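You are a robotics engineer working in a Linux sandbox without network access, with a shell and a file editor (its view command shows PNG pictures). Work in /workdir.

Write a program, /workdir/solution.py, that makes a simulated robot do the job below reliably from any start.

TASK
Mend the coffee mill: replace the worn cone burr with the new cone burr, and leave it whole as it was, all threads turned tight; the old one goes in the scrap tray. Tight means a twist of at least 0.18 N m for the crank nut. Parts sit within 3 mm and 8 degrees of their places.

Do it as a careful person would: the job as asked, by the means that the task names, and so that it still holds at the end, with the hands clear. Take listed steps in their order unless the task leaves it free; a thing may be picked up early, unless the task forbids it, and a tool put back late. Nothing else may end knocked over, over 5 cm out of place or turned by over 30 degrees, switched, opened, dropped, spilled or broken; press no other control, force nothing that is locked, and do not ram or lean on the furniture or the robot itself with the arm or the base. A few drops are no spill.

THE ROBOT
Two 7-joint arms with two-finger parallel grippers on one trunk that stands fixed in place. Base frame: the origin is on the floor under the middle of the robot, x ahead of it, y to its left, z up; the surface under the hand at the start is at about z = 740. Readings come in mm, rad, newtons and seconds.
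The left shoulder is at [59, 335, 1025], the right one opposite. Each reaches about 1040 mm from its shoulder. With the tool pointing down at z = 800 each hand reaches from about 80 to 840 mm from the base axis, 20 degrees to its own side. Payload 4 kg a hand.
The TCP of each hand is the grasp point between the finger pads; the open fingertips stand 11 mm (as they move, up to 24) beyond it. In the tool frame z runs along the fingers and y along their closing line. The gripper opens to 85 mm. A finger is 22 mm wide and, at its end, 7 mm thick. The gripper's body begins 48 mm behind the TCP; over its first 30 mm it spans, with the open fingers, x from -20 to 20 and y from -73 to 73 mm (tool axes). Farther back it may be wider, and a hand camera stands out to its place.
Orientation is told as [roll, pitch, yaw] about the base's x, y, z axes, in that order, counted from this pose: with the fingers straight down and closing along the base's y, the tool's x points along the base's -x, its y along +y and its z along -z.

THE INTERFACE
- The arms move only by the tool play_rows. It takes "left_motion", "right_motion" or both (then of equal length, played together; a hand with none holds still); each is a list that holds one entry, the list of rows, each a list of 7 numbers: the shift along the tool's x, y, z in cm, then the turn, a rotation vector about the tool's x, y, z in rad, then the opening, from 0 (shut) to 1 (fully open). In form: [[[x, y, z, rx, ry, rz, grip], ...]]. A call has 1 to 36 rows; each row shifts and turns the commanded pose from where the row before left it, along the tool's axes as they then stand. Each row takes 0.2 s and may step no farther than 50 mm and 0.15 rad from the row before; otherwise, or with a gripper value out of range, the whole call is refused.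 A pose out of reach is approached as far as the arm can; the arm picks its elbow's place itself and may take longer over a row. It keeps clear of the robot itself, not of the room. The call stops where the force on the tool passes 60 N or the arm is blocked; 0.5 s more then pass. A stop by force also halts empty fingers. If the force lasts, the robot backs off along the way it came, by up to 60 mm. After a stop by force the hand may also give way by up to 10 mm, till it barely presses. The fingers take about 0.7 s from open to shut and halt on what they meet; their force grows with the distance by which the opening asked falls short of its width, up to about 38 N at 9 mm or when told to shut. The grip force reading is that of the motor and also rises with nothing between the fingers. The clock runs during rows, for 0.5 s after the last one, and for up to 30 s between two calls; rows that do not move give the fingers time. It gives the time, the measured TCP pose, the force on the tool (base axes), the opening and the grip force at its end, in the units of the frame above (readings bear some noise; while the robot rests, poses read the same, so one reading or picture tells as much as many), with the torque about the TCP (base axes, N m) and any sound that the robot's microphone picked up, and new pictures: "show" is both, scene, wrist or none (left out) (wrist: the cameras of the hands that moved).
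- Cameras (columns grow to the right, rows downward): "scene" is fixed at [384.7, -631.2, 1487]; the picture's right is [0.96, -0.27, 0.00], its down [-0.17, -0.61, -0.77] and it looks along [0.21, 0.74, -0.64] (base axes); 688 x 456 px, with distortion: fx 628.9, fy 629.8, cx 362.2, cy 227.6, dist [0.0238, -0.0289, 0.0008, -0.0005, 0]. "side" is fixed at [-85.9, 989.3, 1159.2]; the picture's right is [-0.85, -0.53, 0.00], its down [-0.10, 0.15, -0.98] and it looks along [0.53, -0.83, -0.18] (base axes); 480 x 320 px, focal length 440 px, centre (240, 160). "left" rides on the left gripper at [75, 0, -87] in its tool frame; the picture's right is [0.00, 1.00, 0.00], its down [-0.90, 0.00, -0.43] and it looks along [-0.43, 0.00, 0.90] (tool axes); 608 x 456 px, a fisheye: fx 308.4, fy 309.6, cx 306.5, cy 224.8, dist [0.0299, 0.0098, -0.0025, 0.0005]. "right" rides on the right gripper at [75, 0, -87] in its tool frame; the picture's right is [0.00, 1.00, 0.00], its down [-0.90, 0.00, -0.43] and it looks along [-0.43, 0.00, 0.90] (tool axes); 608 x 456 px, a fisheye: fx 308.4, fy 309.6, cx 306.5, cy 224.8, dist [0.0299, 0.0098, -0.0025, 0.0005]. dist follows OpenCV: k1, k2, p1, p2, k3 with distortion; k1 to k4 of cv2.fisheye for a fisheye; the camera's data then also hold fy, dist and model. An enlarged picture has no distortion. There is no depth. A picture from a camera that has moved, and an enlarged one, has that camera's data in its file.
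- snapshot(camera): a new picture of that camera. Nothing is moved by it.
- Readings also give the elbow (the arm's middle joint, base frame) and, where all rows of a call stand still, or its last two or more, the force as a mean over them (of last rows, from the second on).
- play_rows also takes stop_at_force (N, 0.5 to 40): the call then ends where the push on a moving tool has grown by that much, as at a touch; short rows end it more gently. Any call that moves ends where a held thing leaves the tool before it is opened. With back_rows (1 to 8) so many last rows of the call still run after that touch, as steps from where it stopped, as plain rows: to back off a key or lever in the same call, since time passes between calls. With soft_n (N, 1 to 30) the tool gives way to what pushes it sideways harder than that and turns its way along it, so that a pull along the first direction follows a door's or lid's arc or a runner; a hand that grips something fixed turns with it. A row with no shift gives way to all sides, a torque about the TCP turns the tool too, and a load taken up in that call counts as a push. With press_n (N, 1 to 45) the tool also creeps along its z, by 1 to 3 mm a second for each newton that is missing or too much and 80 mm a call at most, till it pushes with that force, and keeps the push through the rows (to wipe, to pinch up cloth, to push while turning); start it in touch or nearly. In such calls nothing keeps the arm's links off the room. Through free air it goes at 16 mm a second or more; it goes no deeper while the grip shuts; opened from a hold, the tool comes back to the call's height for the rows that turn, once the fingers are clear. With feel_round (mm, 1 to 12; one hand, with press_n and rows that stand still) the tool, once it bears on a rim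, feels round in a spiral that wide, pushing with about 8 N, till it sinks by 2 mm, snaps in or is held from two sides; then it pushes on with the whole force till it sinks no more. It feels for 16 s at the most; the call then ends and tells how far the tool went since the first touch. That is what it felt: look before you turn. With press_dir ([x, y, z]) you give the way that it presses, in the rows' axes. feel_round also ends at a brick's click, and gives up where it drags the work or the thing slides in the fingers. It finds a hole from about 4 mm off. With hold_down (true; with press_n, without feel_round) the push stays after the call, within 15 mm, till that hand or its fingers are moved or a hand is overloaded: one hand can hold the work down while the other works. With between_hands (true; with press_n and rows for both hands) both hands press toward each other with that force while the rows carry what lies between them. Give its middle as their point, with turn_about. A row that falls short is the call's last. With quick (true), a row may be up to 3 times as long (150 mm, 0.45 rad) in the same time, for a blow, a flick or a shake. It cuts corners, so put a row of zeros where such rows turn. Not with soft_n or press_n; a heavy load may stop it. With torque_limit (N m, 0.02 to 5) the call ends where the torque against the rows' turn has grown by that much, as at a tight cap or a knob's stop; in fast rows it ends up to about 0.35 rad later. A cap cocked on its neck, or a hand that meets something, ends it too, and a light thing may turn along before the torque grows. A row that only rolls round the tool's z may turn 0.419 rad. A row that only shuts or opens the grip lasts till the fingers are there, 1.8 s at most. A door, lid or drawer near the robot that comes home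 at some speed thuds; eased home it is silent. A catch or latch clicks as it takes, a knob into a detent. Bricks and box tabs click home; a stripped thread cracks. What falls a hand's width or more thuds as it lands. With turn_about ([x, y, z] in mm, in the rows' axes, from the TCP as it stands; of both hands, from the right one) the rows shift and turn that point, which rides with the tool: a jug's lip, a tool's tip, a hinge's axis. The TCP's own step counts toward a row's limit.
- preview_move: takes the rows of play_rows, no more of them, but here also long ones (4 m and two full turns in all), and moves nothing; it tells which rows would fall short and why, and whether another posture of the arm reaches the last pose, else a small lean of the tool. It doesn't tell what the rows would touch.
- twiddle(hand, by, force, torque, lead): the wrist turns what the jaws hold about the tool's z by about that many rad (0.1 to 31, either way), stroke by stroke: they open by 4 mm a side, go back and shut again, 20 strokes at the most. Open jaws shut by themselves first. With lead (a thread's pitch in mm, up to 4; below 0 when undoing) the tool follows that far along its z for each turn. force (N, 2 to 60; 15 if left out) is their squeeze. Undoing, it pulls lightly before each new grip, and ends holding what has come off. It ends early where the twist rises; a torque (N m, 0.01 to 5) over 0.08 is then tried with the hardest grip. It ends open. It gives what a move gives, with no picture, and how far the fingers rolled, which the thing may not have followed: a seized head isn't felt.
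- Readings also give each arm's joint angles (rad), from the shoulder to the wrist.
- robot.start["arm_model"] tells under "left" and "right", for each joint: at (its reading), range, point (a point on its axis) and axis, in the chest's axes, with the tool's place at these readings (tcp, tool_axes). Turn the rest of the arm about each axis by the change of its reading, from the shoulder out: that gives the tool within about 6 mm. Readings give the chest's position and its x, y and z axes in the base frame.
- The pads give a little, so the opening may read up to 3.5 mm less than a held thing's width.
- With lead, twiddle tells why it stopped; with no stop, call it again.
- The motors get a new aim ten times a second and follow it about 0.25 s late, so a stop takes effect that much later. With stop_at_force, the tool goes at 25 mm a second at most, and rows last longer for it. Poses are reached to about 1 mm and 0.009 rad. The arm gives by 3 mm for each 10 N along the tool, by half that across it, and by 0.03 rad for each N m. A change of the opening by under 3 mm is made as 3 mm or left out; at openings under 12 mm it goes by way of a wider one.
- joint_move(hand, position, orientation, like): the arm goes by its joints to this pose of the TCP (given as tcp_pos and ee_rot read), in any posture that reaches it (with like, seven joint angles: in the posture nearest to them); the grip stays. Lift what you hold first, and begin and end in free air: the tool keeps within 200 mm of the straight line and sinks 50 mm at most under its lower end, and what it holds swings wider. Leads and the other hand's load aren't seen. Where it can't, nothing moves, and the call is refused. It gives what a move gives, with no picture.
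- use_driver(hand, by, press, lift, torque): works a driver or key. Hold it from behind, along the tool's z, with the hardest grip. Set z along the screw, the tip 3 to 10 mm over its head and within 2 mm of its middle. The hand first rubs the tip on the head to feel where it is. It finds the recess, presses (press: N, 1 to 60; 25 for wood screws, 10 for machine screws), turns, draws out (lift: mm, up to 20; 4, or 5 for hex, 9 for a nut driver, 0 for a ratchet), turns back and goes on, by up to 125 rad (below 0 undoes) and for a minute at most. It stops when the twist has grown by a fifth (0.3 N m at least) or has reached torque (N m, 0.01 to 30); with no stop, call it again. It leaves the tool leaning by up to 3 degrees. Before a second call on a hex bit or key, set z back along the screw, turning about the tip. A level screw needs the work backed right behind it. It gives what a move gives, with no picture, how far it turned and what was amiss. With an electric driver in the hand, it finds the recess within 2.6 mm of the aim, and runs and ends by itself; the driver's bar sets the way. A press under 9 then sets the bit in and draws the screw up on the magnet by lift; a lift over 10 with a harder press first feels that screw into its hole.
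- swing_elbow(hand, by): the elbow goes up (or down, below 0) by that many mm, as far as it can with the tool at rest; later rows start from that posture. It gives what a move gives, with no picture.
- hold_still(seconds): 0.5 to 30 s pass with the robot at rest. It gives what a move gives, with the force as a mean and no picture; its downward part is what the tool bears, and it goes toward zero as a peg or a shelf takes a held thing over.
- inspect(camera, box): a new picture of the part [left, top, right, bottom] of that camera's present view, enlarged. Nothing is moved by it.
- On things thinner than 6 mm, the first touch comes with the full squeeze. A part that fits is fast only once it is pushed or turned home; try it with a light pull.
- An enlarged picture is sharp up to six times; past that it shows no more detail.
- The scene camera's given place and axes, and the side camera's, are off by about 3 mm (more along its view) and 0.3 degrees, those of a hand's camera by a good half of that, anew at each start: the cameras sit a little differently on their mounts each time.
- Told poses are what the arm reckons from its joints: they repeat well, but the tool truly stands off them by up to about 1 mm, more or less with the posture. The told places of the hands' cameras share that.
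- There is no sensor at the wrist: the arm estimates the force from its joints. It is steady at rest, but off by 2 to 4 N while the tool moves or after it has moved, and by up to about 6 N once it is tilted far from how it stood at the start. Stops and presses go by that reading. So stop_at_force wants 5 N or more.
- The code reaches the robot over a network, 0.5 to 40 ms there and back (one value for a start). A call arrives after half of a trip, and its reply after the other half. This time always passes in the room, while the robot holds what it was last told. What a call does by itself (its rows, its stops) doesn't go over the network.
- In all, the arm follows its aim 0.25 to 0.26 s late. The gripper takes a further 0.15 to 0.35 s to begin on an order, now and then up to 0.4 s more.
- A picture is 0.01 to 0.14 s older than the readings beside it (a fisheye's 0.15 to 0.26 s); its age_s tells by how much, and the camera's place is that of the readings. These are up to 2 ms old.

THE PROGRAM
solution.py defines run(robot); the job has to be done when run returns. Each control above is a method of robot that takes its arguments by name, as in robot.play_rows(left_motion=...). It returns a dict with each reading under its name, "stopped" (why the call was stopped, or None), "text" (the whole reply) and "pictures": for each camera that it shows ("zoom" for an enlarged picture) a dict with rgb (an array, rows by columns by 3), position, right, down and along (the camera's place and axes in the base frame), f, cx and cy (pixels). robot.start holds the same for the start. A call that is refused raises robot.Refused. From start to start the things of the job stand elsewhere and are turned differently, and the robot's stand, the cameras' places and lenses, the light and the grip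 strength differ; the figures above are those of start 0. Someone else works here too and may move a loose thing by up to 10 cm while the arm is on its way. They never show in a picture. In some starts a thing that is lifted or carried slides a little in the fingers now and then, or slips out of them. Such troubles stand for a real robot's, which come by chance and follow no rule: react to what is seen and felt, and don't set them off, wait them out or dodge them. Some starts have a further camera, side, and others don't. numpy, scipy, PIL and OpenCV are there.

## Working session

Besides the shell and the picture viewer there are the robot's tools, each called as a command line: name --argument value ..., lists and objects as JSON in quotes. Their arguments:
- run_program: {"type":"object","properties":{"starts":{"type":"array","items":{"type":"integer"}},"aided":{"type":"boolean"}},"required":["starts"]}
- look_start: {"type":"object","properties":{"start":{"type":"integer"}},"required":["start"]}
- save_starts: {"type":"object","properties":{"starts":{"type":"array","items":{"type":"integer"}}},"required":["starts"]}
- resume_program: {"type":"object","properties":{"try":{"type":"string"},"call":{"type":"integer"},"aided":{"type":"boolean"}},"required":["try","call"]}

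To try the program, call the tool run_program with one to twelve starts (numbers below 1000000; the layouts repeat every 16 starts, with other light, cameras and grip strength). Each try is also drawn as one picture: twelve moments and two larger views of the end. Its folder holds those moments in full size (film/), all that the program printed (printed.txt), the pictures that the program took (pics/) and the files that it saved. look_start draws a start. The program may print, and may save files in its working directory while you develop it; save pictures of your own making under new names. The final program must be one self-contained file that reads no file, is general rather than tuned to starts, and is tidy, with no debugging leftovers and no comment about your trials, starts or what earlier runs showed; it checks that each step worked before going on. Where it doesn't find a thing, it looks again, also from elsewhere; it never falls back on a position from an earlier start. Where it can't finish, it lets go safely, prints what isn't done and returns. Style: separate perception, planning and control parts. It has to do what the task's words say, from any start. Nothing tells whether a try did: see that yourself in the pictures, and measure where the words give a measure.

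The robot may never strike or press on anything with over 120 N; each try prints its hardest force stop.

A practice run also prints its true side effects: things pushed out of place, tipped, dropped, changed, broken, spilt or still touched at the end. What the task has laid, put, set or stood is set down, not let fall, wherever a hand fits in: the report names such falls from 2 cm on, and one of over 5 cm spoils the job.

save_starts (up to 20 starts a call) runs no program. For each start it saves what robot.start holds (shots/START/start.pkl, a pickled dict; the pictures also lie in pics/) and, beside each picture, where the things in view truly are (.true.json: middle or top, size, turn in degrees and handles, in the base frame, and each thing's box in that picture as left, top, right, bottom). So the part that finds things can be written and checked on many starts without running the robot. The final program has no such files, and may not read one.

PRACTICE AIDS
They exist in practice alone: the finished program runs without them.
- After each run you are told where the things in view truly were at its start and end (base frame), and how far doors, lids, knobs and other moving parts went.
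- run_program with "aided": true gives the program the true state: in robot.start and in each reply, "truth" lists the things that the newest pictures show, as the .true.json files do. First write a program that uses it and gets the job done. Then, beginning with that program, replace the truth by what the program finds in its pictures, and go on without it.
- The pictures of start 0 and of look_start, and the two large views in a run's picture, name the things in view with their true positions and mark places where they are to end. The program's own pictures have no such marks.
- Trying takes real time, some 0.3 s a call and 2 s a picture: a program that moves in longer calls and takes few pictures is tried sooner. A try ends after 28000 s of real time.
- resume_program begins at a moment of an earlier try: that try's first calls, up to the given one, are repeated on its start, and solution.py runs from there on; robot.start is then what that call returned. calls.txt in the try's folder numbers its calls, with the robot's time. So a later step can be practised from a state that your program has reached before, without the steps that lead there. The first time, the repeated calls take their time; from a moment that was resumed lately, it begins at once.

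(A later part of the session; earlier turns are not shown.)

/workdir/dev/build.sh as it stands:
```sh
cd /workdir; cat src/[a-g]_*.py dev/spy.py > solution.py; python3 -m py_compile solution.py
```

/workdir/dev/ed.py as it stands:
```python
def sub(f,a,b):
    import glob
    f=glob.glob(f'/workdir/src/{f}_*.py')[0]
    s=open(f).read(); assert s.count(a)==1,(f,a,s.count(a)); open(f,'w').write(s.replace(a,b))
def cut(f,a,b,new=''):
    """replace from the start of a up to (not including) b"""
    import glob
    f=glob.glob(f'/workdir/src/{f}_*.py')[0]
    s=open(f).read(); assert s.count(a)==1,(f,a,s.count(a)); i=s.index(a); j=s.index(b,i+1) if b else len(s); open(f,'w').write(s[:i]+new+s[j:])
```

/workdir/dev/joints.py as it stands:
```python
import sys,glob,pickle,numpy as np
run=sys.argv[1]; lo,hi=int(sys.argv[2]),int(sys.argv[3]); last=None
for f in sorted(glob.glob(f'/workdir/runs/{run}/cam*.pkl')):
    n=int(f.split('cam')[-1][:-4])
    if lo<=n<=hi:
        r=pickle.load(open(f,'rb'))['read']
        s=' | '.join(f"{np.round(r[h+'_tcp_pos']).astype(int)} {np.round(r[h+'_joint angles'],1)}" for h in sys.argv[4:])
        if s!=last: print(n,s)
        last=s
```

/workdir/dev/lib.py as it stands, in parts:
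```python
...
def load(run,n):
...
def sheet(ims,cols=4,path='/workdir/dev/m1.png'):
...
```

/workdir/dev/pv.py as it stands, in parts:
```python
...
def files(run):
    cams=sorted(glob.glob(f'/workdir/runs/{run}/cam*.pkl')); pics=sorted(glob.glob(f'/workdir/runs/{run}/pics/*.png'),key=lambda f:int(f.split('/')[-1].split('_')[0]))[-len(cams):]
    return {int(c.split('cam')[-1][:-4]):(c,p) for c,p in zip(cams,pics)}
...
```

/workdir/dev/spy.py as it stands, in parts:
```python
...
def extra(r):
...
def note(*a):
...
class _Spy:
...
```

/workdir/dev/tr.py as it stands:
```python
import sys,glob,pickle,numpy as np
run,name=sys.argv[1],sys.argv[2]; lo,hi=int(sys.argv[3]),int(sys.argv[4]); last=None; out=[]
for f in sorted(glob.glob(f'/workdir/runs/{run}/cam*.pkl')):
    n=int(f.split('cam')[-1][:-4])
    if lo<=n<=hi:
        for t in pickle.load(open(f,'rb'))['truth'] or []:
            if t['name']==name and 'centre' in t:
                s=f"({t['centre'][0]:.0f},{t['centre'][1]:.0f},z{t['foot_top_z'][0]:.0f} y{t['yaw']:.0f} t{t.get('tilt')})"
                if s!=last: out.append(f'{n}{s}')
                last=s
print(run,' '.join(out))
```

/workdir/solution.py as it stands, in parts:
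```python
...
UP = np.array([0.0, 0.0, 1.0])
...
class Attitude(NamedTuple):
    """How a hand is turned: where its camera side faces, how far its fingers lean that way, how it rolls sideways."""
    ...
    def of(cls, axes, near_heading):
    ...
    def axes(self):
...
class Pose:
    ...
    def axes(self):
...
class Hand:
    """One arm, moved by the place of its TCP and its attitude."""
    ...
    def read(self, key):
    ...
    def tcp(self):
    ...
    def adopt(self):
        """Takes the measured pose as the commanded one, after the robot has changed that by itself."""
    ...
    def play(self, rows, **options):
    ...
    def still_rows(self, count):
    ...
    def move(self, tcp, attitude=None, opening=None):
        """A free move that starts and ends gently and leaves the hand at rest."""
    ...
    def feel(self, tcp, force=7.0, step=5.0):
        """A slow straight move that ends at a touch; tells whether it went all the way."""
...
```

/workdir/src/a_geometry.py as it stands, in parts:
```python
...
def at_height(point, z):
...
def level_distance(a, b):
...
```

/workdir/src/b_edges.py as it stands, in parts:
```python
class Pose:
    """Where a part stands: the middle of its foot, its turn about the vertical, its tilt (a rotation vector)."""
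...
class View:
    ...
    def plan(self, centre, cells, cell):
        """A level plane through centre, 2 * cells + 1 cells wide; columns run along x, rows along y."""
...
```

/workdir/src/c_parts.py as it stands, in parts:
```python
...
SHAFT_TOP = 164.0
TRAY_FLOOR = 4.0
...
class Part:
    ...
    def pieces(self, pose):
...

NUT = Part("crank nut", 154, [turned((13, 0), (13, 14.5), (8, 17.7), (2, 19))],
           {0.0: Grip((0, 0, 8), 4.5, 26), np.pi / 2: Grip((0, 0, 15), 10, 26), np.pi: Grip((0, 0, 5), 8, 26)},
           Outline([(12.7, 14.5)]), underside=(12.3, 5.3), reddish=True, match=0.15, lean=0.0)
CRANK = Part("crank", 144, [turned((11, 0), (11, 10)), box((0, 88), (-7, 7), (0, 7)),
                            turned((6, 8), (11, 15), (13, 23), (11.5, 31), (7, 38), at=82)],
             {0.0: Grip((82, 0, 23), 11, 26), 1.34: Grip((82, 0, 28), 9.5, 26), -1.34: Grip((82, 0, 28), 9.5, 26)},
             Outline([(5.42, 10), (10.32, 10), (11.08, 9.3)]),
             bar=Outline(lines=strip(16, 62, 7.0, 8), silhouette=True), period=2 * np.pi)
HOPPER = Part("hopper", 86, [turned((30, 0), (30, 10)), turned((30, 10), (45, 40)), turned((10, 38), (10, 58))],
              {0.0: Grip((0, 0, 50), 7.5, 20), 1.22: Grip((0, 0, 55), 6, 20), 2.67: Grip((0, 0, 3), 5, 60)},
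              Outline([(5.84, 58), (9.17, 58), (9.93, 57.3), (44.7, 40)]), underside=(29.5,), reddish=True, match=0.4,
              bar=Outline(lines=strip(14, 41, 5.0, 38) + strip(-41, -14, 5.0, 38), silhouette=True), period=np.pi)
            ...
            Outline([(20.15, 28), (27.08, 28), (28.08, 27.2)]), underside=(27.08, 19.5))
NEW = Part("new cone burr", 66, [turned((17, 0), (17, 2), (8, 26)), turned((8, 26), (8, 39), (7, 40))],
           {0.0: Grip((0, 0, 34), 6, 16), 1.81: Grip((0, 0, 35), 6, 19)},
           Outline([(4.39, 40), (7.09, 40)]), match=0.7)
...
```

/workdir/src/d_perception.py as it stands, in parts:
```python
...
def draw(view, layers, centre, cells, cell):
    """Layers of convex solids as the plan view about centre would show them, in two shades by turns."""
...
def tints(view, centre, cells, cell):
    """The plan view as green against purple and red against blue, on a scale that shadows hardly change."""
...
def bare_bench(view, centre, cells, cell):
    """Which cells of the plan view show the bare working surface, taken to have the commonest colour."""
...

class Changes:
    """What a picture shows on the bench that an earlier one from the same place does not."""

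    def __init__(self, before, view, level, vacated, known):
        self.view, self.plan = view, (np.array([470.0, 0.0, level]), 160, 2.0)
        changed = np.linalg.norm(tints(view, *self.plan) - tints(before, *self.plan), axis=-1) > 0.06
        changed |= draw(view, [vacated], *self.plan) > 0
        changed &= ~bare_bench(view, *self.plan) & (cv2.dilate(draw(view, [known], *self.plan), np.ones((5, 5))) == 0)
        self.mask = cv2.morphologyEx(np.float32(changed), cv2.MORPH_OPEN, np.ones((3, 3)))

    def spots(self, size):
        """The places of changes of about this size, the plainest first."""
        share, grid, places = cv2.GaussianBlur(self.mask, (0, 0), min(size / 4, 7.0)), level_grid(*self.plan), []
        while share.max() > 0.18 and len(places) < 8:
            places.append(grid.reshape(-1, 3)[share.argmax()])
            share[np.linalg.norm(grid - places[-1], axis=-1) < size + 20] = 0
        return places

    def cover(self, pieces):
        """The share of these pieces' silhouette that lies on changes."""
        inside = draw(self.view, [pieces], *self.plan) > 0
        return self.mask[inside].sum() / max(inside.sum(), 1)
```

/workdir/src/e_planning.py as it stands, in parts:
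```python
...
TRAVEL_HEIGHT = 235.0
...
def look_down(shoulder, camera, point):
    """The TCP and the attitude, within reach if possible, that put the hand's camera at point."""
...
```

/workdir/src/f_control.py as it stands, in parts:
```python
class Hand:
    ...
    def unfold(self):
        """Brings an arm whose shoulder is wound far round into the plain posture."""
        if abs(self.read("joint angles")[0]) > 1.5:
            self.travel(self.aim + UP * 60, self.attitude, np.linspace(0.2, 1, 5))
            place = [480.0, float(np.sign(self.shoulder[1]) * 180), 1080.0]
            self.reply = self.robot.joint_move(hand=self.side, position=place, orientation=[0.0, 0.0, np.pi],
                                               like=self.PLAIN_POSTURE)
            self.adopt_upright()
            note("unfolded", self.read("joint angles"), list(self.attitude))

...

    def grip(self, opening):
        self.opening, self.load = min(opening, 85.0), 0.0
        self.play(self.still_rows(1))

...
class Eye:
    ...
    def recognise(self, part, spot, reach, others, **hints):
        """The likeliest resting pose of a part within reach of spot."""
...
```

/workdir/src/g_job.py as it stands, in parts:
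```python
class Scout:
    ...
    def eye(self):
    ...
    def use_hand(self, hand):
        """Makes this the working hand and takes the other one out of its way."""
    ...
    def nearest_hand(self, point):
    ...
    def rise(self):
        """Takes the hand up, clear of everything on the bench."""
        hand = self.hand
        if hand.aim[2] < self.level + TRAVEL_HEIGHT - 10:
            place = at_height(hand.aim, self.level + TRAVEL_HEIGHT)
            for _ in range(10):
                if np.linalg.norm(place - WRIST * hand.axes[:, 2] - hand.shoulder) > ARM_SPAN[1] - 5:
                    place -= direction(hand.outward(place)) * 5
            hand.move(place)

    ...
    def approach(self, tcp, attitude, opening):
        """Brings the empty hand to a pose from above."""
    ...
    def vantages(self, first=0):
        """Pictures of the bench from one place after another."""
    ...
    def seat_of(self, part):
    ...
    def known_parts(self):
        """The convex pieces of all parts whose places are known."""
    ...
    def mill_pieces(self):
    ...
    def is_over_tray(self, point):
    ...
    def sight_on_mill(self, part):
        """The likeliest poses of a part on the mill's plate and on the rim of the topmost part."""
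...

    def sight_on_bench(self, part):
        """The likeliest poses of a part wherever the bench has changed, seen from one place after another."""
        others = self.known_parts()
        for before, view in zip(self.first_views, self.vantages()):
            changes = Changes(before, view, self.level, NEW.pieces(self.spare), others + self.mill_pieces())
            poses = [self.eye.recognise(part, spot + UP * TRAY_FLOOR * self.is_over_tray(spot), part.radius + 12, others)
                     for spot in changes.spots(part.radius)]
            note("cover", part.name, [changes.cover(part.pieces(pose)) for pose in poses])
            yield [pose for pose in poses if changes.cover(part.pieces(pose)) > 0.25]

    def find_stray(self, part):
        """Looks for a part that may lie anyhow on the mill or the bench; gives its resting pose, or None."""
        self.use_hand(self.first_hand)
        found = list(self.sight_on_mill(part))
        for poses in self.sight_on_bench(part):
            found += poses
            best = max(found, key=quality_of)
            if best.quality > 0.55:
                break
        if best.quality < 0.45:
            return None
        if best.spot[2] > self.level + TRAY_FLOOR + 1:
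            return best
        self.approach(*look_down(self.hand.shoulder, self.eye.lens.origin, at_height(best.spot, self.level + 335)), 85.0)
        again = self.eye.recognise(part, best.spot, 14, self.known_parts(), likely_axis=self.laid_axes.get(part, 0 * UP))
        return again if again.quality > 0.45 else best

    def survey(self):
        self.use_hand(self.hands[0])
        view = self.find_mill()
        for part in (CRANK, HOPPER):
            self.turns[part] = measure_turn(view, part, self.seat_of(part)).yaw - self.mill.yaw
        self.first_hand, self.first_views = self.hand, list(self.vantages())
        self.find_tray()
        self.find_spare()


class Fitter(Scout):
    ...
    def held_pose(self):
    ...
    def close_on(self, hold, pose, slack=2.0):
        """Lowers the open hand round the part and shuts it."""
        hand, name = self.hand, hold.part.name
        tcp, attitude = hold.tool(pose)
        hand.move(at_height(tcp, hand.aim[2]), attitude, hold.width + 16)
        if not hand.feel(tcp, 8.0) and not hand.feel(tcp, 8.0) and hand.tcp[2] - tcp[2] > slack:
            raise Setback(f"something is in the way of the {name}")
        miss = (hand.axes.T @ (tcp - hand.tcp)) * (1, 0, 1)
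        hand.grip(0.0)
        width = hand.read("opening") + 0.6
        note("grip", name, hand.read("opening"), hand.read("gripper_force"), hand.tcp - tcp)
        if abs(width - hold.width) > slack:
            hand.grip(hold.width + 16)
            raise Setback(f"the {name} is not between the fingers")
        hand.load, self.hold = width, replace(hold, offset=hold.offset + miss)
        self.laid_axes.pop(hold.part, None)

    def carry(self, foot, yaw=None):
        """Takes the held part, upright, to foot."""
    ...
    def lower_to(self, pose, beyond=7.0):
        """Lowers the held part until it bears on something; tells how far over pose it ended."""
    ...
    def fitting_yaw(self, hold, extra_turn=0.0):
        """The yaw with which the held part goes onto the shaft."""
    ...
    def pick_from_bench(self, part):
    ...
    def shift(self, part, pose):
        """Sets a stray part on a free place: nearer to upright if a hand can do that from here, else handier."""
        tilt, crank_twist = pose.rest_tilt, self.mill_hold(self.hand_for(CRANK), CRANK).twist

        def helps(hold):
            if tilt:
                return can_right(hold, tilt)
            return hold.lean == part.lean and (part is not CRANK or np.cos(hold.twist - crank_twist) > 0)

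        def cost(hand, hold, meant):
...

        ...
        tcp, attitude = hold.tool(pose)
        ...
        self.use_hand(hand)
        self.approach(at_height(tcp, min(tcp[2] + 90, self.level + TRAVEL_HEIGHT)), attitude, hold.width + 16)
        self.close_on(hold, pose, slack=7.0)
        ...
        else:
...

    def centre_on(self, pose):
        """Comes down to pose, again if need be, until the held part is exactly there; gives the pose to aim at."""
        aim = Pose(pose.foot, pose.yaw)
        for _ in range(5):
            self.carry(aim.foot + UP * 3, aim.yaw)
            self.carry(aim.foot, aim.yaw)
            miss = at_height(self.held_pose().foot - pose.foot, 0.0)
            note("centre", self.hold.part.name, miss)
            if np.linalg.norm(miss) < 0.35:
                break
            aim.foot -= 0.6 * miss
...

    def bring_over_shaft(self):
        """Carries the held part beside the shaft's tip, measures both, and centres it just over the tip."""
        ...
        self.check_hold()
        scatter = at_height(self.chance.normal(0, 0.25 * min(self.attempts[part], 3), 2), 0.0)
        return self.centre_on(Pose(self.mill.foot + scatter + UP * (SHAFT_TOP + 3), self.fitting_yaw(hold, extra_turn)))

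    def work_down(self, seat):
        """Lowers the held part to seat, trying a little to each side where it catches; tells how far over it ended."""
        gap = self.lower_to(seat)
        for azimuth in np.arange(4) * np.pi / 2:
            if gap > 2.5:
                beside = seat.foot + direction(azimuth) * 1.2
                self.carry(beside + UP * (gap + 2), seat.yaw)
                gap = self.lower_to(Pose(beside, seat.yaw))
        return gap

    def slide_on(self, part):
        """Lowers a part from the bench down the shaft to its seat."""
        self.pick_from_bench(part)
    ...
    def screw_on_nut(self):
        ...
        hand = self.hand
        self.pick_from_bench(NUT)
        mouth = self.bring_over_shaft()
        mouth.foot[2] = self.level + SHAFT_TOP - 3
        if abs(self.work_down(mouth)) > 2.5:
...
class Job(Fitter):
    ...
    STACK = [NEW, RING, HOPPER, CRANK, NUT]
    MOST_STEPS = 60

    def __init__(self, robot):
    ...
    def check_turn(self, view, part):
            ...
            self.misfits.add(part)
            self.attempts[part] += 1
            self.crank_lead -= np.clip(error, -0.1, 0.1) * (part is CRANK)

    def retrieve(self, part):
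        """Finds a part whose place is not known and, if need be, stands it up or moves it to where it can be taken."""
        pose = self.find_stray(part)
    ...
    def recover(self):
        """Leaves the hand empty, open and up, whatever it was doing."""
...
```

```bash
cd /workdir; for s in 13 14; do grep " centre " runs/033_start$s/log.txt | sed -E 's/ *<T.*//; s/ 0.00\]//; s/ burr//; s/crank nut/nut/; s/new cone/new/' | awk '{if($4!=p) printf "\n%s:",$4; p=$4; printf " %s,%s",$5,$6}'; done; echo; awk '$1>=190 && $1<=258' runs/033_start5/log.txt | grep -E "lowered|centre|hold|shaft|measure|parking" | sed -E 's/ burr//; s/ [0-9]+s / /' | cut -c1-100 | head -24; grep -E "unfolded|short" runs/033_start12/log.txt | sed -E 's/right hand.*short by//' | cut -c1-150 | head -6; python3 dev/joints.py 033_start12 255 312 right
```

```text
new: [-0.38,-1.06 [0.32,0.44 [-0.25,1.13 [0.25,0.23
ring: [-0.50,-0.58 [0.51,0.83 [0.50,-0.05 [-0.39,0.38 [0.21,0.18
hopper: [-0.89,-0.58 [0.92,0.82 [0.37,0.03 [-0.49,-0.30 [-0.19,0.40
crank: [0.11,-0.21
nut: [-0.16,0.17
new: [0.19,0.32 [0.13,-0.10
ring: [0.03,-0.11
hopper: [-0.22,-0.53 [0.72,0.44 [-0.73,0.14 [0.44,-0.41 [0.62,-0.03
crank: [0.16,-0.22
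nut: [-0.07,0.24
194 shaft [669.04 13.67 740.22] 0.78 0.79  <T 669 15 z740 y-52 t0>
195 measure ring [624.04 37.58 916.25] 0.90 0.94 1.10  <T 624 39 z916 y-46 t1>
195 hold ring [0.12 -0.45 -0.37] 0.00  <T 624 39 z916 y-46 t1>
197 centre ring [0.27 -0.34 0.00]  <T 624 39 z916 y-46 t1>
199 centre ring [-0.57 0.03 0.00]  <T 624 39 z916 y-46 t1>
201 centre ring [0.01 0.10 0.00]  <T 624 39 z916 y-46 t1>
202 lowered ring 5.43 [-0.60 2.70 -1.00]  <T 624 39 z916 y-46 t1>
203 lowered ring 5.03 [1.30 2.00 -0.70]  <T 624 39 z916 y-46 t1>
205 lowered ring 4.73 [0.80 0.60 -0.60]  <T 624 39 z916 y-46 t1>
206 lowered ring 4.63 [0.60 -0.30 -1.00]  <T 624 39 z916 y-46 t1>
208 lowered ring 3.53 [-1.90 -1.00 -1.00]  <T 624 39 z916 y-46 t1>
209 lowered ring 3.03 [-1.80 -0.60 -1.30]  <T 624 39 z916 y-46 t1>
211 lowered ring 2.73 [0.80 0.00 -0.40]  <T 624 39 z916 y-46 t1>
212 lowered ring 3.33 [2.30 -0.30 -0.20]  <T 624 39 z916 y-46 t1>
214 lowered ring 3.83 [1.60 1.40 -0.40]  <T 624 39 z916 y-46 t1>
215 lowered ring 4.03 [1.40 1.30 -1.20]  <T 624 39 z916 y-46 t1>
216 parking ring [518.00 -124.00 740.22] -0.80 0.00 258.86  <T 624 39 z916 y-46 t1>
219 lowered ring -0.87 [1.70 0.60 -1.40]  <T 624 39 z916 y-46 t1>
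222 measure ring [518.37 -123.83 740.22] 0.97 0.82 1.06  <T 519 -123 z740 y-62 t0>
233 measure ring [518.63 -123.94 740.22] 0.96 0.69 1.06  <T 519 -123 z740 y-62 t0>
239 shaft [669.51 14.14 740.22] 0.80 0.80  <T 669 15 z740 y-52 t0>
240 measure ring [624.48 37.66 916.42] 0.87 0.94 1.11  <T 625 39 z916 y-44 t0>
240 hold ring [-0.27 -0.30 -0.62] 0.00  <T 625 39 z916 y-44 t0>
242 centre ring [-0.87 -0.17 0.00]  <T 625 39 z916 y-44 t0>
127 484s unfolded [0.29 0.33 -0.08 1.36 0.03 1.46 -0.37] [-0.00 0.00 -0.00] 
310 772s short [480.00 0.00 1059.51] [3.20 -3.00 -2.31]  5.0 mm and 0.017 rad [1.22 1.07 1.91 1.12 1.92 -2.05 -3.06] 
319 784s short [480.00 0.00 1059.51] [4.10 -2.10 -3.61]  5.0 mm and 0.017 rad [1.23 1.07 1.92 1.12 1.92 -2.05 -3.05] 
263 [680 -76 970] [ 0.3  0.6 -0.1  1.6  0.2  0.3 -0.2]
265 [ 480    0 1060] [ 0.6  0.6 -0.1  1.1  0.   1.5 -0.7]
268 [ 477 -277  840] [ 0.9  0.6  0.5  2.3  1.4  0.4 -2.5]
275 [ 610 -101  983] [ 0.2  0.4 -0.3  1.8  0.7  0.3 -0.7]
284 [681 -77 970] [ 0.1  0.6 -0.4  1.6  0.6  0.4 -0.5]
286 [ 479    0 1060] [ 0.4  0.6 -0.5  1.1  0.3  1.6 -0.8]
289 [407  39 840] [ 0.7  0.6 -0.4  2.2  2.2  0.5 -2.5]
296 [ 669 -162  964] [ 0.9  0.6  0.9  1.8  2.  -0.5 -2.3]
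302 [ 696 -155  920] [ 0.8  0.7  0.8  1.7  1.9 -0.4 -2.2]
309 [680 -76 970] [ 0.9  0.7  0.9  1.6  2.  -0.6 -2.3]
```

```bash
cd /workdir; cat > dev/x5.py <<'E'

def run(robot):
    r=_Spy(robot); h=Hand(r,'left'); h.attitude=Attitude.of(h.axes,-0.5); h.opening=0.0; h.load=55
    start=h.tcp.copy(); seat=start-UP*(167-66)
    note('att',list(h.attitude),start)
    for off in [(0,0),(2,0),(0,2),(-2,0),(0,-2),(-1.5,1.5),(0,0)]:
        o=np.array([*off,0.0]); h.move(seat+o+UP*14); a=h.tcp-seat
        h.feel(seat+o-UP*7,7.0,3.5); b=h.tcp-seat; f=h.read('wrist_force')
        if off in[(0,0)]:
            r.snapshot(camera='left'); r.inspect(camera='side',box=[150,100,330,220]) if 'side' in robot.start.get('pictures',{}) else None
        note('probe','ring burr',list(off),a,b,f)
    note('end')
E
cat src/[a-g]_*.py dev/spy.py dev/xlib.py dev/x5.py > solution.py
```

```text
(no output)
```

resume_program --try "runs/033_start5" --call 201 --aided true

```text
start 5: the program ran to its end; ended at 611 s after 16 calls; force stops 0; side effects: cm ring is still touched; picture: runs/034_start5/film.png
truly, at the start (base frame, mm): coffee mill middle [669.0, 15.0, 822.0], turned -52.0 degrees; cone burr middle [520.0, -127.0, 760.0], turned 49.0 degrees; ring burr middle [669.0, 15.0, 820.0], turned -52.0 degrees; mill hopper middle [669.0, 15.0, 855.0], turned -52.0 degrees; mill crank middle [695.0, -18.0, 903.0], turned -52.0 degrees; crank nut middle [669.0, 15.0, 903.0], turned -52.0 degrees; worn cone burr middle [669.0, 15.0, 826.0], turned -52.0 degrees; scrap tray top [496.0, -8.0, 744.0], turned 1.0 degrees; valve needle middle [611.0, 231.0, 798.0], turned -90.0 degrees; upper post middle [611.0, 278.0, 811.0], turned -90.0 degrees; upper post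 middle [611.0, 324.0, 811.0], turned -90.0 degrees; lower post middle [611.0, 370.0, 818.0], turned -90.0 degrees; tower shelf middle [511.0, 324.0, 760.0], turned -90.0 degrees; tower shelf middle [421.0, 324.0, 760.0], turned -90.0 degrees; shelf rest middle [466.0, 324.0, 747.0], turned -90.0 degrees; lower post middle [611.0, 416.0, 818.0], turned -90.0 degrees
truly, at the end (base frame, mm): coffee mill middle [669.0, 15.0, 822.0], turned -52.0 degrees; cone burr middle [669.0, 15.0, 826.0], turned 66.0 degrees; ring burr middle [669.0, 15.0, 820.0], turned -44.0 degrees; mill hopper middle [375.0, -207.0, 769.0], turned -104.0 degrees; mill crank middle [352.0, 68.0, 759.0], turned -21.0 degrees; crank nut middle [447.0, -122.0, 749.0], turned -62.0 degrees; worn cone burr middle [500.0, -7.0, 764.0], turned -61.0 degrees; scrap tray top [496.0, -8.0, 744.0], turned 0.0 degrees; scrap tray middle [496.0, -8.0, 750.0], turned 0.0 degrees; mill leaflet middle [879.0, -68.0, 873.0], turned -90.0 degrees; valve needle middle [611.0, 231.0, 798.0], turned -90.0 degrees; piston middle [716.0, -221.0, 804.0], turned -90.0 degrees; spacer ring middle [621.0, -221.0, 744.0], turned -90.0 degrees; upper post middle [611.0, 278.0, 811.0], turned -90.0 degrees; piston seal middle [531.0, -221.0, 744.0], turned -90.0 degrees; peg board middle [611.0, 324.0, 757.0], turned -90.0 degrees
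```

```bash
cd /workdir; grep -E "att|probe" runs/034_start5/log.txt | cut -c1-130; ls runs/034_start5/pics | tail -3; grep -E "lowered new|hold new|centre new" runs/033_start5/log.txt | cut -c1-100; python3 dev/pv.py 034_start5 3 033_start5 195 194
```

```text
0 0s att [-0.49 0.66 -0.00] [667.20 15.20 941.80] 
3 592s probe ring burr [0.00 0.00] [-0.30 0.60 13.60] [0.70 0.20 4.90] [1.30 0.70 0.20]  <T 670 15 z810 y-46 t2>
5 595s probe ring burr [2.00 0.00] [1.50 0.20 13.70] [1.20 -0.10 4.60] [1.20 -0.30 -0.40]  <T 670 15 z810 y-46 t2>
7 598s probe ring burr [0.00 2.00] [0.70 1.70 13.80] [-0.60 1.20 1.90] [-0.50 -2.70 -0.50]  <T 670 15 z810 y-46 t2>
9 602s probe ring burr [-2.00 0.00] [-1.60 0.60 15.50] [-0.30 0.10 -1.10] [0.80 0.30 -0.30]  <T 670 15 z810 y-46 t2>
11 605s probe ring burr [0.00 -2.00] [0.00 -2.40 13.60] [0.60 -1.60 5.90] [2.00 0.90 -0.60]  <T 670 15 z810 y-46 t2>
13 608s probe ring burr [-1.50 1.50] [-1.70 0.90 13.50] [-0.30 0.40 -0.70] [2.30 -0.80 0.50]  <T 670 15 z810 y-46 t2>
16 611s probe ring burr [0.00 0.00] [0.20 0.80 13.60] [0.30 -0.20 -1.00] [0.50 0.30 0.60]  <T 669 15 z806 y-44 t0>
229_left.png
243_left.json
243_left.png
176 543s hold new cone burr [0.34 -0.25 -0.61] 0.00  <T 637 31 z915 y66 t0>
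178 546s centre new cone burr [0.26 -0.07 0.00]  <T 637 31 z915 y66 t0>
179 552s lowered new cone burr -0.21 [-0.90 1.30 3.90]  <T 637 31 z915 y66 t0>
```

View /workdir/dev/m1.png

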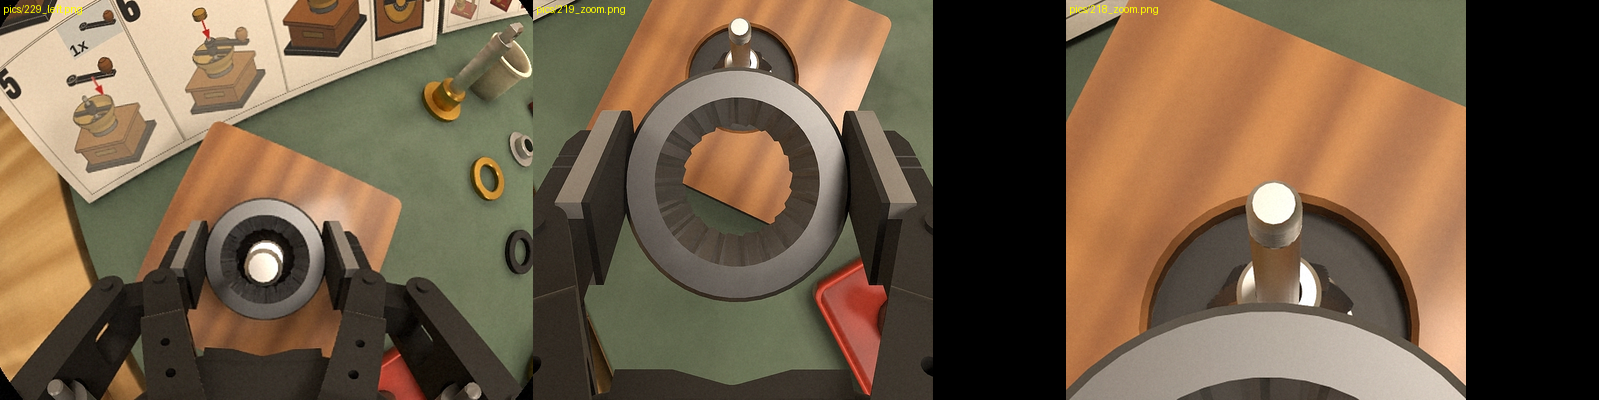

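```bash
cd /workdir; cat > dev/x5.py <<'E'

def run(robot):
    r=_Spy(robot); h=Hand(r,'left'); h.attitude=Attitude.of(h.axes,-0.5); h.opening=0.0; h.load=55
    start=h.tcp.copy(); seat=start-UP*(167-66)
    for off in [(0,0),(2,0),(0,-2),(2,2),(-3,0)]:
        o=np.array([*off,0.0]); h.move(seat+o+UP*14); a=h.tcp-seat
        h.feel(seat+o-UP*7,7.0,3.5); b=h.tcp-seat
        h.play(h.still_rows(3),press_n=8,feel_round=3,press_dir=[float(x) for x in h.axes.T@-UP]); h.adopt(); c=h.tcp-seat; e=extra(h.reply); f=h.read('wrist_force')
        r.snapshot(camera='left')
        note('probe','ring burr',list(off),b,c,f,e)
    note('end')
E
cat src/[a-g]_*.py dev/spy.py dev/xlib.py dev/x5.py > solution.py
```

```text
(no output)
```

resume_program --try "runs/033_start5" --call 201 --aided true

```text
start 5: the program ran to its end; ended at 626 s after 20 calls; force stops 0; side effects: cm ring is still touched; picture: runs/035_start5/film.png
truly, at the start (base frame, mm): coffee mill middle [669.0, 15.0, 822.0], turned -52.0 degrees; cone burr middle [520.0, -127.0, 760.0], turned 49.0 degrees; ring burr middle [669.0, 15.0, 820.0], turned -52.0 degrees; mill hopper middle [669.0, 15.0, 855.0], turned -52.0 degrees; mill crank middle [695.0, -18.0, 903.0], turned -52.0 degrees; crank nut middle [669.0, 15.0, 903.0], turned -52.0 degrees; worn cone burr middle [669.0, 15.0, 826.0], turned -52.0 degrees; scrap tray top [496.0, -8.0, 744.0], turned 1.0 degrees; valve needle middle [611.0, 231.0, 798.0], turned -90.0 degrees; upper post middle [611.0, 278.0, 811.0], turned -90.0 degrees; upper post middle [611.0, 324.0, 811.0], turned -90.0 degrees; lower post middle [611.0, 370.0, 818.0], turned -90.0 degrees; tower shelf middle [511.0, 324.0, 760.0], turned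 -90.0 degrees; tower shelf middle [421.0, 324.0, 760.0], turned -90.0 degrees; shelf rest middle [466.0, 324.0, 747.0], turned -90.0 degrees; lower post middle [611.0, 416.0, 818.0], turned -90.0 degrees
truly, at the end (base frame, mm): coffee mill middle [669.0, 15.0, 822.0], turned -52.0 degrees; cone burr middle [669.0, 15.0, 826.0], turned 66.0 degrees; ring burr middle [668.0, 15.0, 820.0], turned -40.0 degrees; mill hopper middle [375.0, -207.0, 769.0], turned -104.0 degrees; mill crank middle [352.0, 68.0, 759.0], turned -21.0 degrees; crank nut middle [447.0, -122.0, 749.0], turned -62.0 degrees; worn cone burr middle [500.0, -7.0, 764.0], turned -61.0 degrees; scrap tray top [496.0, -8.0, 744.0], turned 0.0 degrees; scrap tray middle [496.0, -8.0, 750.0], turned 0.0 degrees; mill leaflet middle [879.0, -68.0, 873.0], turned -90.0 degrees; valve needle middle [611.0, 231.0, 798.0], turned -90.0 degrees; piston middle [716.0, -221.0, 804.0], turned -90.0 degrees; spacer ring middle [621.0, -221.0, 744.0], turned -90.0 degrees; upper post middle [611.0, 278.0, 811.0], turned -90.0 degrees; piston seal middle [531.0, -221.0, 744.0], turned -90.0 degrees; peg board middle [611.0, 324.0, 757.0], turned -90.0 degrees
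```

```bash
cd /workdir; grep -E "probe" runs/035_start5/log.txt | cut -c1-330; awk '$1>=186 && $1<=232' runs/033_start11/log.txt | sed -E 's/([0-9]{2})\.[0-9]+/\1/g; s/ burr//g; s/ [0-9]+s / /' | grep -vE " (mill|faces) " | cut -c1-110 | head -24; grep parking runs/033_start11/log.txt | head -4 | cut -c1-90
```

```text
4 600s probe ring burr [0.00 0.00] [0.10 0.00 -0.50] [-0.50 0.40 -1.20] [2.00 -1.80 1.90] the left tool went since the first touch: [-0.7, 0.4, -0.2] / stopped in row 3 (left hand): it sank and bears again, or is held from two sides; the commanded pose is now the measured one  <T 668 15 z806 y-45 t0>
8 608s probe ring burr [2.00 0.00] [1.20 -0.20 4.70] [-0.10 0.70 -1.20] [1.30 -1.10 1.70] the left tool went since the first touch: [-1.0, 0.7, -5.3] / stopped in row 3 (left hand): it sank and bears again, or is held from two sides; the commanded pose is now the measured one  <T 669 16 z806 y-42 t0>
12 614s probe ring burr [0.00 -2.00] [0.90 -1.60 5.40] [-0.20 -0.30 -1.30] [0.10 0.30 1.10] the left tool went since the first touch: [-0.9, 1.3, -6.7] / stopped in row 3 (left hand): it sank and bears again, or is held from two sides; the commanded pose is now the measured one  <T 668 15 z806 y-42 t0>
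16 619s probe ring burr [2.00 2.00] [1.80 1.20 5.60] [0.30 0.70 -1.50] [1.00 -1.60 0.20] the left tool went since the first touch: [-1.6, -0.5, -6.8] / stopped in row 3 (left hand): it sank and bears again, or is held from two sides; the commanded pose is now the measured one  <T 669 16 z806 y-40 t0>
20 626s probe ring burr [-3.00 0.00] [-2.00 0.00 5.80] [-0.10 -0.20 -1.30] [1.80 1.00 1.90] the left tool went since the first touch: [1.3, 0.1, -6.5] / stopped in row 3 (left hand): it sank and bears again, or is held from two sides; the commanded pose is now the measured one  <T 668 15 z806 y-40 t0>
186 pick ring -0.56 19  <T 531 -412 z740 y-158 t0>
189 measure ring [530 -412 739] 0.96 0.75 0.99  <T 531 -412 z740 y-158 t0>
192 grip ring 0.00 32 [0.36 -0.85 0.09]  <T 531 -412 z740 y-158 t0>
193 setback ring the ring is not between the fingers  <T 531 -412 z740 y-158 t0>
200 STEP ring retrieve  <T 479 -336 z740 y-158 t0>
203 recognise ring [702 -85 814] [720 -127 814] 348 90 0.39 1.25  <T 479 -336 z740 y-158 t0>
206 recognise ring [544 -42 743] [555 -73 743] 288 90 0.37 2.16  <T 479 -336 z740 y-158 t0>
207 recognise ring [670 292 739] [680 325 739] 248 90 0.53 1.77  <T 479 -336 z740 y-158 t0>
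207 cover ring [0.13 0.11]  <T 479 -336 z740 y-158 t0>
210 recognise ring [790 -230 739] [761 -212 739] 348 90 0.44 1.26  <T 479 -336 z740 y-158 t0>
211 recognise ring [284 -320 739] [282 -296 739] 252 90 0.29 1.06  <T 479 -336 z740 y-158 t0>
211 cover ring [0.37 0.10]  <T 479 -336 z740 y-158 t0>
214 recognise ring [218 -38 739] [231 -29 739] 356 90 0.28 1.22  <T 479 -336 z740 y-158 t0>
215 recognise ring [150 320 739] [126 351 739] 336 90 0.30 1.08  <T 479 -336 z740 y-158 t0>
216 recognise ring [680 320 739] [658 299 739] 88 90 0.57 1.73  <T 479 -336 z740 y-158 t0>
217 recognise ring [188 28 739] [193 59 739] 180 90 0.17 1.12  <T 479 -336 z740 y-158 t0>
218 recognise ring [790 -202 739] [762 -213 739] 16 90 0.49 1.24  <T 479 -336 z740 y-158 t0>
218 cover ring [0.25 0.00 0.16 0.06 0.11]  <T 479 -336 z740 y-158 t0>
221 recognise ring [790 -244 739] [798 -281 739] 120 90 0.53 0.95  <T 479 -336 z740 y-158 t0>
222 recognise ring [788 -306 739] [815 -303 739] 308 90 0.51 1.02  <T 479 -336 z740 y-158 t0>
223 recognise ring [216 46 739] [231 30 739] 4.01 90 0.26 1.14  <T 479 -336 z740 y-158 t0>
224 recognise ring [212 -276 739] [244 -289 739] 28 90 0.48 1.08  <T 479 -336 z740 y-158 t0>
225 recognise ring [150 -320 739] [182 -338 739] 28 90 0.31 1.08  <T 479 -336 z740 y-158 t0>
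226 recognise ring [746 -224 739] [790 -267 739] 128 90 0.50 0.95  <T 479 -336 z740 y-158 t0>
72 359s parking crank nut [494.00 32.00 739.84] 0.60 0.00 195.90  <T 688 -90 z948 y56 t0>
94 400s parking crank [470.00 -256.00 739.84] 0.80 0.00 293.17  <T 692 -125 z913 y-103 t0>
115 437s parking hopper [386.00 56.00 739.84] 0.80 0.00 282.72  <T 703 -85 z914 y-103 t0>
135 476s parking ring burr [530.00 -412.00 739.84] -0.60 0.00 323.55  <T 703 -85 z913 y-10
```

```bash
cd /workdir; python3 dev/tr.py 033_start11 'valve needle' 0 9999 | cut -c1-400; python3 dev/tr.py 033_start11 'upper post' 0 12 | cut -c1-300; grep -E " shift " runs/033_start11/log.txt | awk '{print $5,$6,$7,$8,$9,$13,$14}' | sed -E 's/([0-9]{2})\.[0-9]+/\1/g' | sort | uniq -c | sort -rn | head -5; python3 dev/pv.py 033_start11 205 209 213 220
```

```text
033_start11 4(661,231,z744 y-90 t0) 1009(658,224,z744 y-99 t4) 104(661,231,z744 y-90 t0) 1059(656,221,z744 y-99 t4) 1110(656,221,z744 y-100 t4) 121(661,231,z744 y-90 t0) 1215(656,221,z744 y-100 t4) 122(661,231,z744 y-90 t0) 1220(656,221,z744 y-100 t4) 125(661,231,z744 y-90 t0) 1269(656,221,z744 y-100 t4) 144(661,231,z744 y-90 t0) 1453(656,221,z744 y-100 t4) 146(661,231,z744 y-90 t0) 1476(656,221,z
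033_start11 4(661,278,z750 y-90 t0)
      4 burr left [645 245 781] False 4958
      3 burr left [646 245 781] False 4958
      2 burr left [646 245 781] False 5008
      2 burr left [646 245 781] False 4916
      2 burr left [645 245 781] False 5008
```

View /workdir/dev/m1.png

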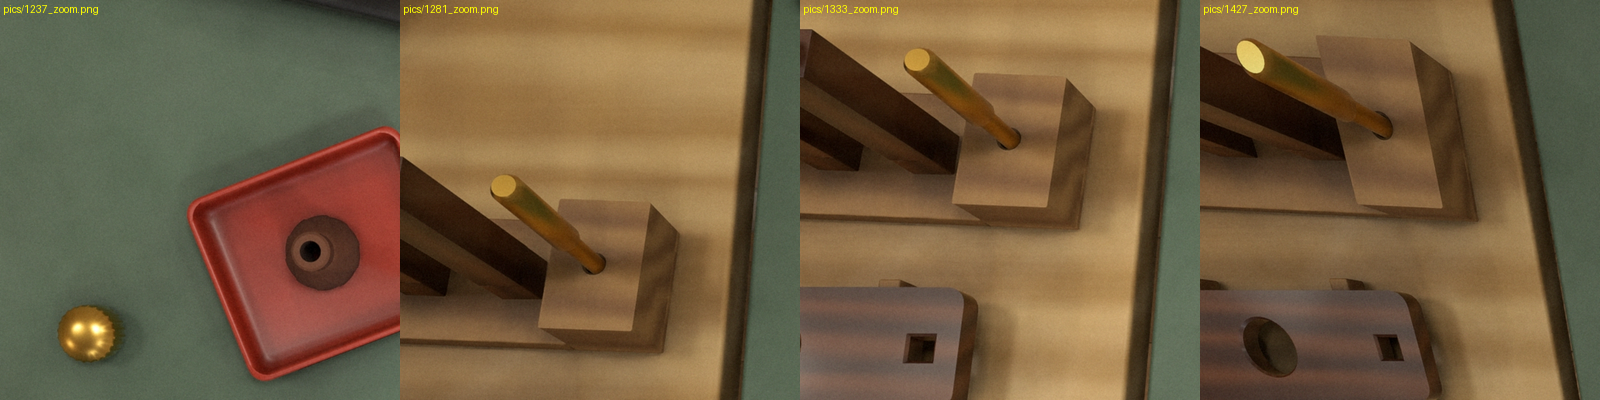

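```bash
cd /workdir; sed -i "s|cams=sorted(glob.glob(f'/workdir/runs/{run}/cam\*.pkl'))|cams=sorted(glob.glob(f'/workdir/runs/{run}/cam*.pkl'),key=lambda f:int(f.split('cam')[-1][:-4]))|" dev/pv.py; cd dev; python3 - <<'E'
from ed import *
cut('d','class Changes:','    def spots(','''class Changes:
    """What a picture shows on the bench that an earlier one from the same place does not."""

    def __init__(self, before, view, level, vacated, known):
        self.view, self.plan, near = view, (np.array([450.0, 0.0, level]), 260, 2.0), np.ones((5, 5))
        now, earlier = tints(view, *self.plan), tints(before, *self.plan)
        excess = now - np.clip(now, cv2.erode(earlier, near), cv2.dilate(earlier, near))
        changed = (np.linalg.norm(excess, axis=-1) > 0.05) | (draw(view, [vacated], *self.plan) > 0)
        changed &= ~bare_bench(view, *self.plan) & (cv2.dilate(draw(view, [known], *self.plan), near) == 0)
        self.mask = cv2.morphologyEx(np.float32(changed), cv2.MORPH_OPEN, np.ones((3, 3)))

''')
E
cat > t4.py <<'E'
from lib import *
import sys,pickle
run=sys.argv[1]; F=files(run)
wide=[n for n in F if 'zoom' not in F[n][1]]
print(wide[:12],[n for n in wide if int(sys.argv[2])<=n<int(sys.argv[2])+25])
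def pos(n): p=pickle.load(open(F[n][0],'rb')); return np.array([*p['position'],*(200*np.array(p['along']))])
ims=[]
for n in [n for n in wide if int(sys.argv[2])<=n][:4]:
    m=min([k for k in wide if k<32][::-1],key=lambda k:round(np.linalg.norm(pos(k)-pos(n))/10))
    v,T=load(run,n); b,_=load(run,m); c=Changes(b,v,739.8,[],[])
    a=np.uint8(v.plan(*c.plan)); a[c.mask>0]=(255,0,255); ims.append(np.rot90(a)[:,::-1][60:400].copy()); print(n,m,[s[:2] for s in c.spots(28)])
sheet(ims,2)
E
python3 t4.py 033_start11 204 | sed 's/array//g; s/  */ /g'
```

```text
[4, 6, 11, 16, 18, 20, 22, 24, 26, 29, 81, 104] [205, 209, 213, 220]
205 29 [([352., 66.]), ([394., 90.]), ([382., 28.]), ([ 474., -366.]), ([532., -70.]), ([ 496., -306.]), ([494., 34.]), ([ 450., -238.])]
209 18 [([356., 66.]), ([ 834., -124.]), ([728., -84.]), ([398., 90.]), ([388., 30.]), ([ 746., -130.]), ([ 480., -366.]), ([ 500., -304.])]
213 20 [([398., 98.]), ([780., -96.]), ([746., -38.]), ([714., -74.]), ([ 480., -356.]), ([804., -48.]), ([ 496., -294.]), ([532., -72.])]
220 22 [([356., 42.]), ([ 730., -106.]), ([376., 86.]), ([402., 28.]), ([ 478., -372.]), ([ 794., -362.]), ([ 812., -158.]), ([ 496., -322.])]
```

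View /workdir/dev/m1.png

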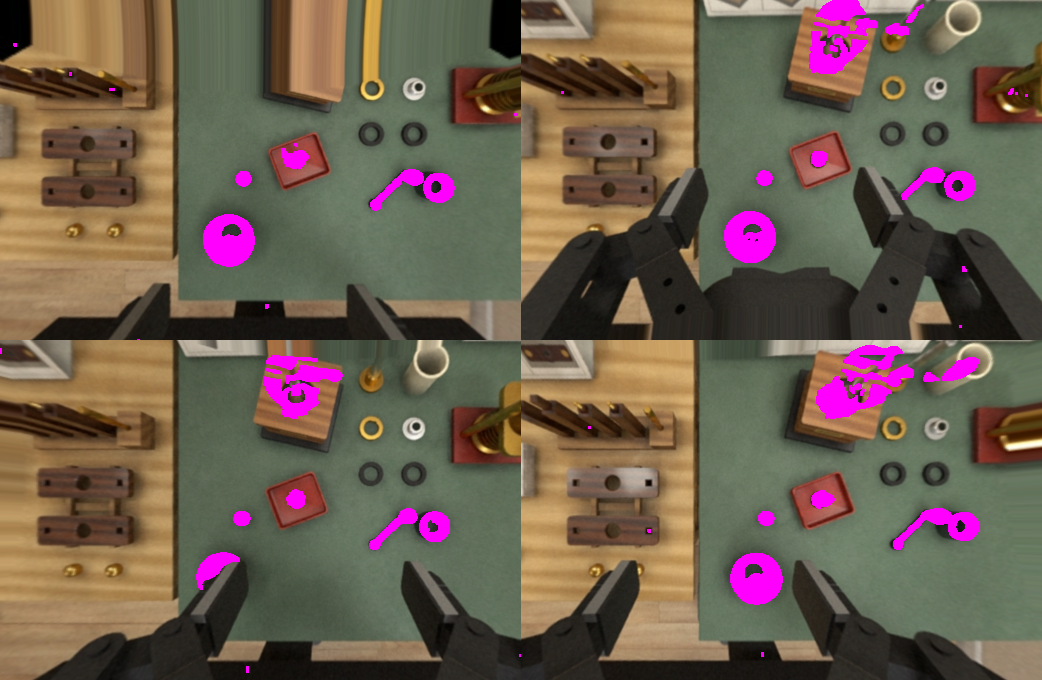

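```bash
cd /workdir/dev; python3 - <<'E'
from ed import *
cut('g','    def sight_on_bench(','    def survey(','''    def sight_on_bench(self, part):
        """The likeliest poses of a part wherever the bench has changed, seen from one place after another."""
        others = self.known_parts()
        whole_mill = self.mill_pieces() + [piece for top in (HOPPER, CRANK) for piece in top.pieces(self.seat_of(top))]
        for before, view in zip(self.first_views, self.vantages()):
            changes = Changes(before, view, self.level, NEW.pieces(self.spare), others + whole_mill)
            poses = [self.eye.recognise(part, spot + UP * TRAY_FLOOR * self.is_over_tray(spot), part.radius + 12, others)
                     for spot in changes.spots(part.radius)]
            note("cover", part.name, [changes.cover(part.pieces(pose)) for pose in poses])
            yield [pose for pose in poses if changes.cover(part.pieces(pose)) > 0.3]

    def look_closer(self, part, pose):
        """Recognises a part on the bench again, from straight above."""
        self.use_hand(self.nearest_hand(pose.spot) if abs(pose.spot[1]) > 200 else self.hand)
        self.approach(*look_down(self.hand.shoulder, self.eye.lens.origin, at_height(pose.spot, self.level + 335)), 85.0)
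        return self.eye.recognise(part, pose.spot, 14, self.known_parts(), likely_axis=self.laid_axes.get(part, 0 * UP))

    def find_stray(self, part):
        """Looks for a part that may lie anyhow on the mill or the bench; gives its resting pose, or None."""
        self.use_hand(self.first_hand)
        on_mill, on_bench = list(self.sight_on_mill(part)), []
        for poses in self.sight_on_bench(part):
            on_bench = sorted(on_bench + poses, key=quality_of, reverse=True)
            if any(pose.quality > 0.58 for pose in on_mill + on_bench):
                break
        closer = [self.look_closer(part, pose) for pose in on_bench[:1] if pose.quality > 0.4]
        best = max(on_mill + closer, key=quality_of)
        return best if best.quality > 0.47 else None

''')
cut('g','    def centre_on(','    def bring_over_shaft(','''    def centre_on(self, pose):
        """Comes down to pose, again if need be, until the held part is exactly there."""
        for _ in range(6):
            self.carry(pose.foot + UP * 3, pose.yaw)
            self.carry(pose.foot, pose.yaw)
            note("centre", self.hold.part.name, at_height(self.held_pose().foot - pose.foot, 0.0))
            if level_distance(self.held_pose().foot, pose.foot) < 0.45:
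                return

''')
cut('g','        scatter = at_height(','    def slide_on(','''        scatter = at_height(self.chance.normal(0, 0.25 * min(self.attempts[part], 3), 2), 0.0)
        pose = Pose(self.mill.foot + scatter + UP * (SHAFT_TOP + 3), self.fitting_yaw(hold, extra_turn))
        self.centre_on(pose)
        return pose

    def work_down(self, seat):
        """Lowers the held part to seat, feeling round where it catches on a rim; tells how far over it ended."""
        gap = self.lower_to(seat)
        for _ in range(2):
            if gap > 2.0:
                self.hand.feel_round()
                gap = self.lower_to(Pose(at_height(self.held_pose().foot, seat.foot[2]), seat.yaw))
        return gap

''')
sub('f','''    def grip(self, opening):''','''    def feel_round(self):
        """Pushes down lightly and circles until the held thing sinks in."""
        self.play(self.still_rows(3), press_n=8, feel_round=3, press_dir=[*map(float, self.axes.T @ -UP)])
        note("text", "feel_round", extra(self.reply)[:150])
        self.adopt()

    def grip(self, opening):''')
sub('f','''"""Brings an arm whose shoulder is wound far round into the plain posture."""
        if abs(self.read("joint angles")[0]) > 1.5:''','''"""Brings an arm whose shoulder or forearm is wound far round into the plain posture."""
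        if np.abs(self.read("joint angles"))[[0, 4]].max() > 1.5:''')
sub('g','''        hand = self.hand
        self.pick_from_bench(NUT)
        mouth = self.bring_over_shaft()
''','''        self.pick_from_bench(NUT)
        hand, mouth = self.hand, self.bring_over_shaft()
''')
sub('g','''        if not hand.feel(tcp, 8.0) and not hand.feel(tcp, 8.0) and hand.tcp[2] - tcp[2] > slack:''','''        if not any(hand.feel(tcp, 8.0) for _ in range(3)) and hand.tcp[2] - tcp[2] > slack:''')
sub('g','at_height(tcp, min(tcp[2] + 90, self.level + TRAVEL_HEIGHT))','at_height(tcp, self.level + TRAVEL_HEIGHT)')
sub('g','''                self.attempts[part] += 1
                self.recover()
''','''                self.attempts[part] += 1
                if self.attempts[part] > self.MOST_ATTEMPTS:
                    raise
                self.recover()
''')
sub('g','    MOST_STEPS = 60\n','    MOST_STEPS, MOST_ATTEMPTS = 60, 10\n')
E
cd ..; sh dev/build.sh
```

```text
(no output)
```

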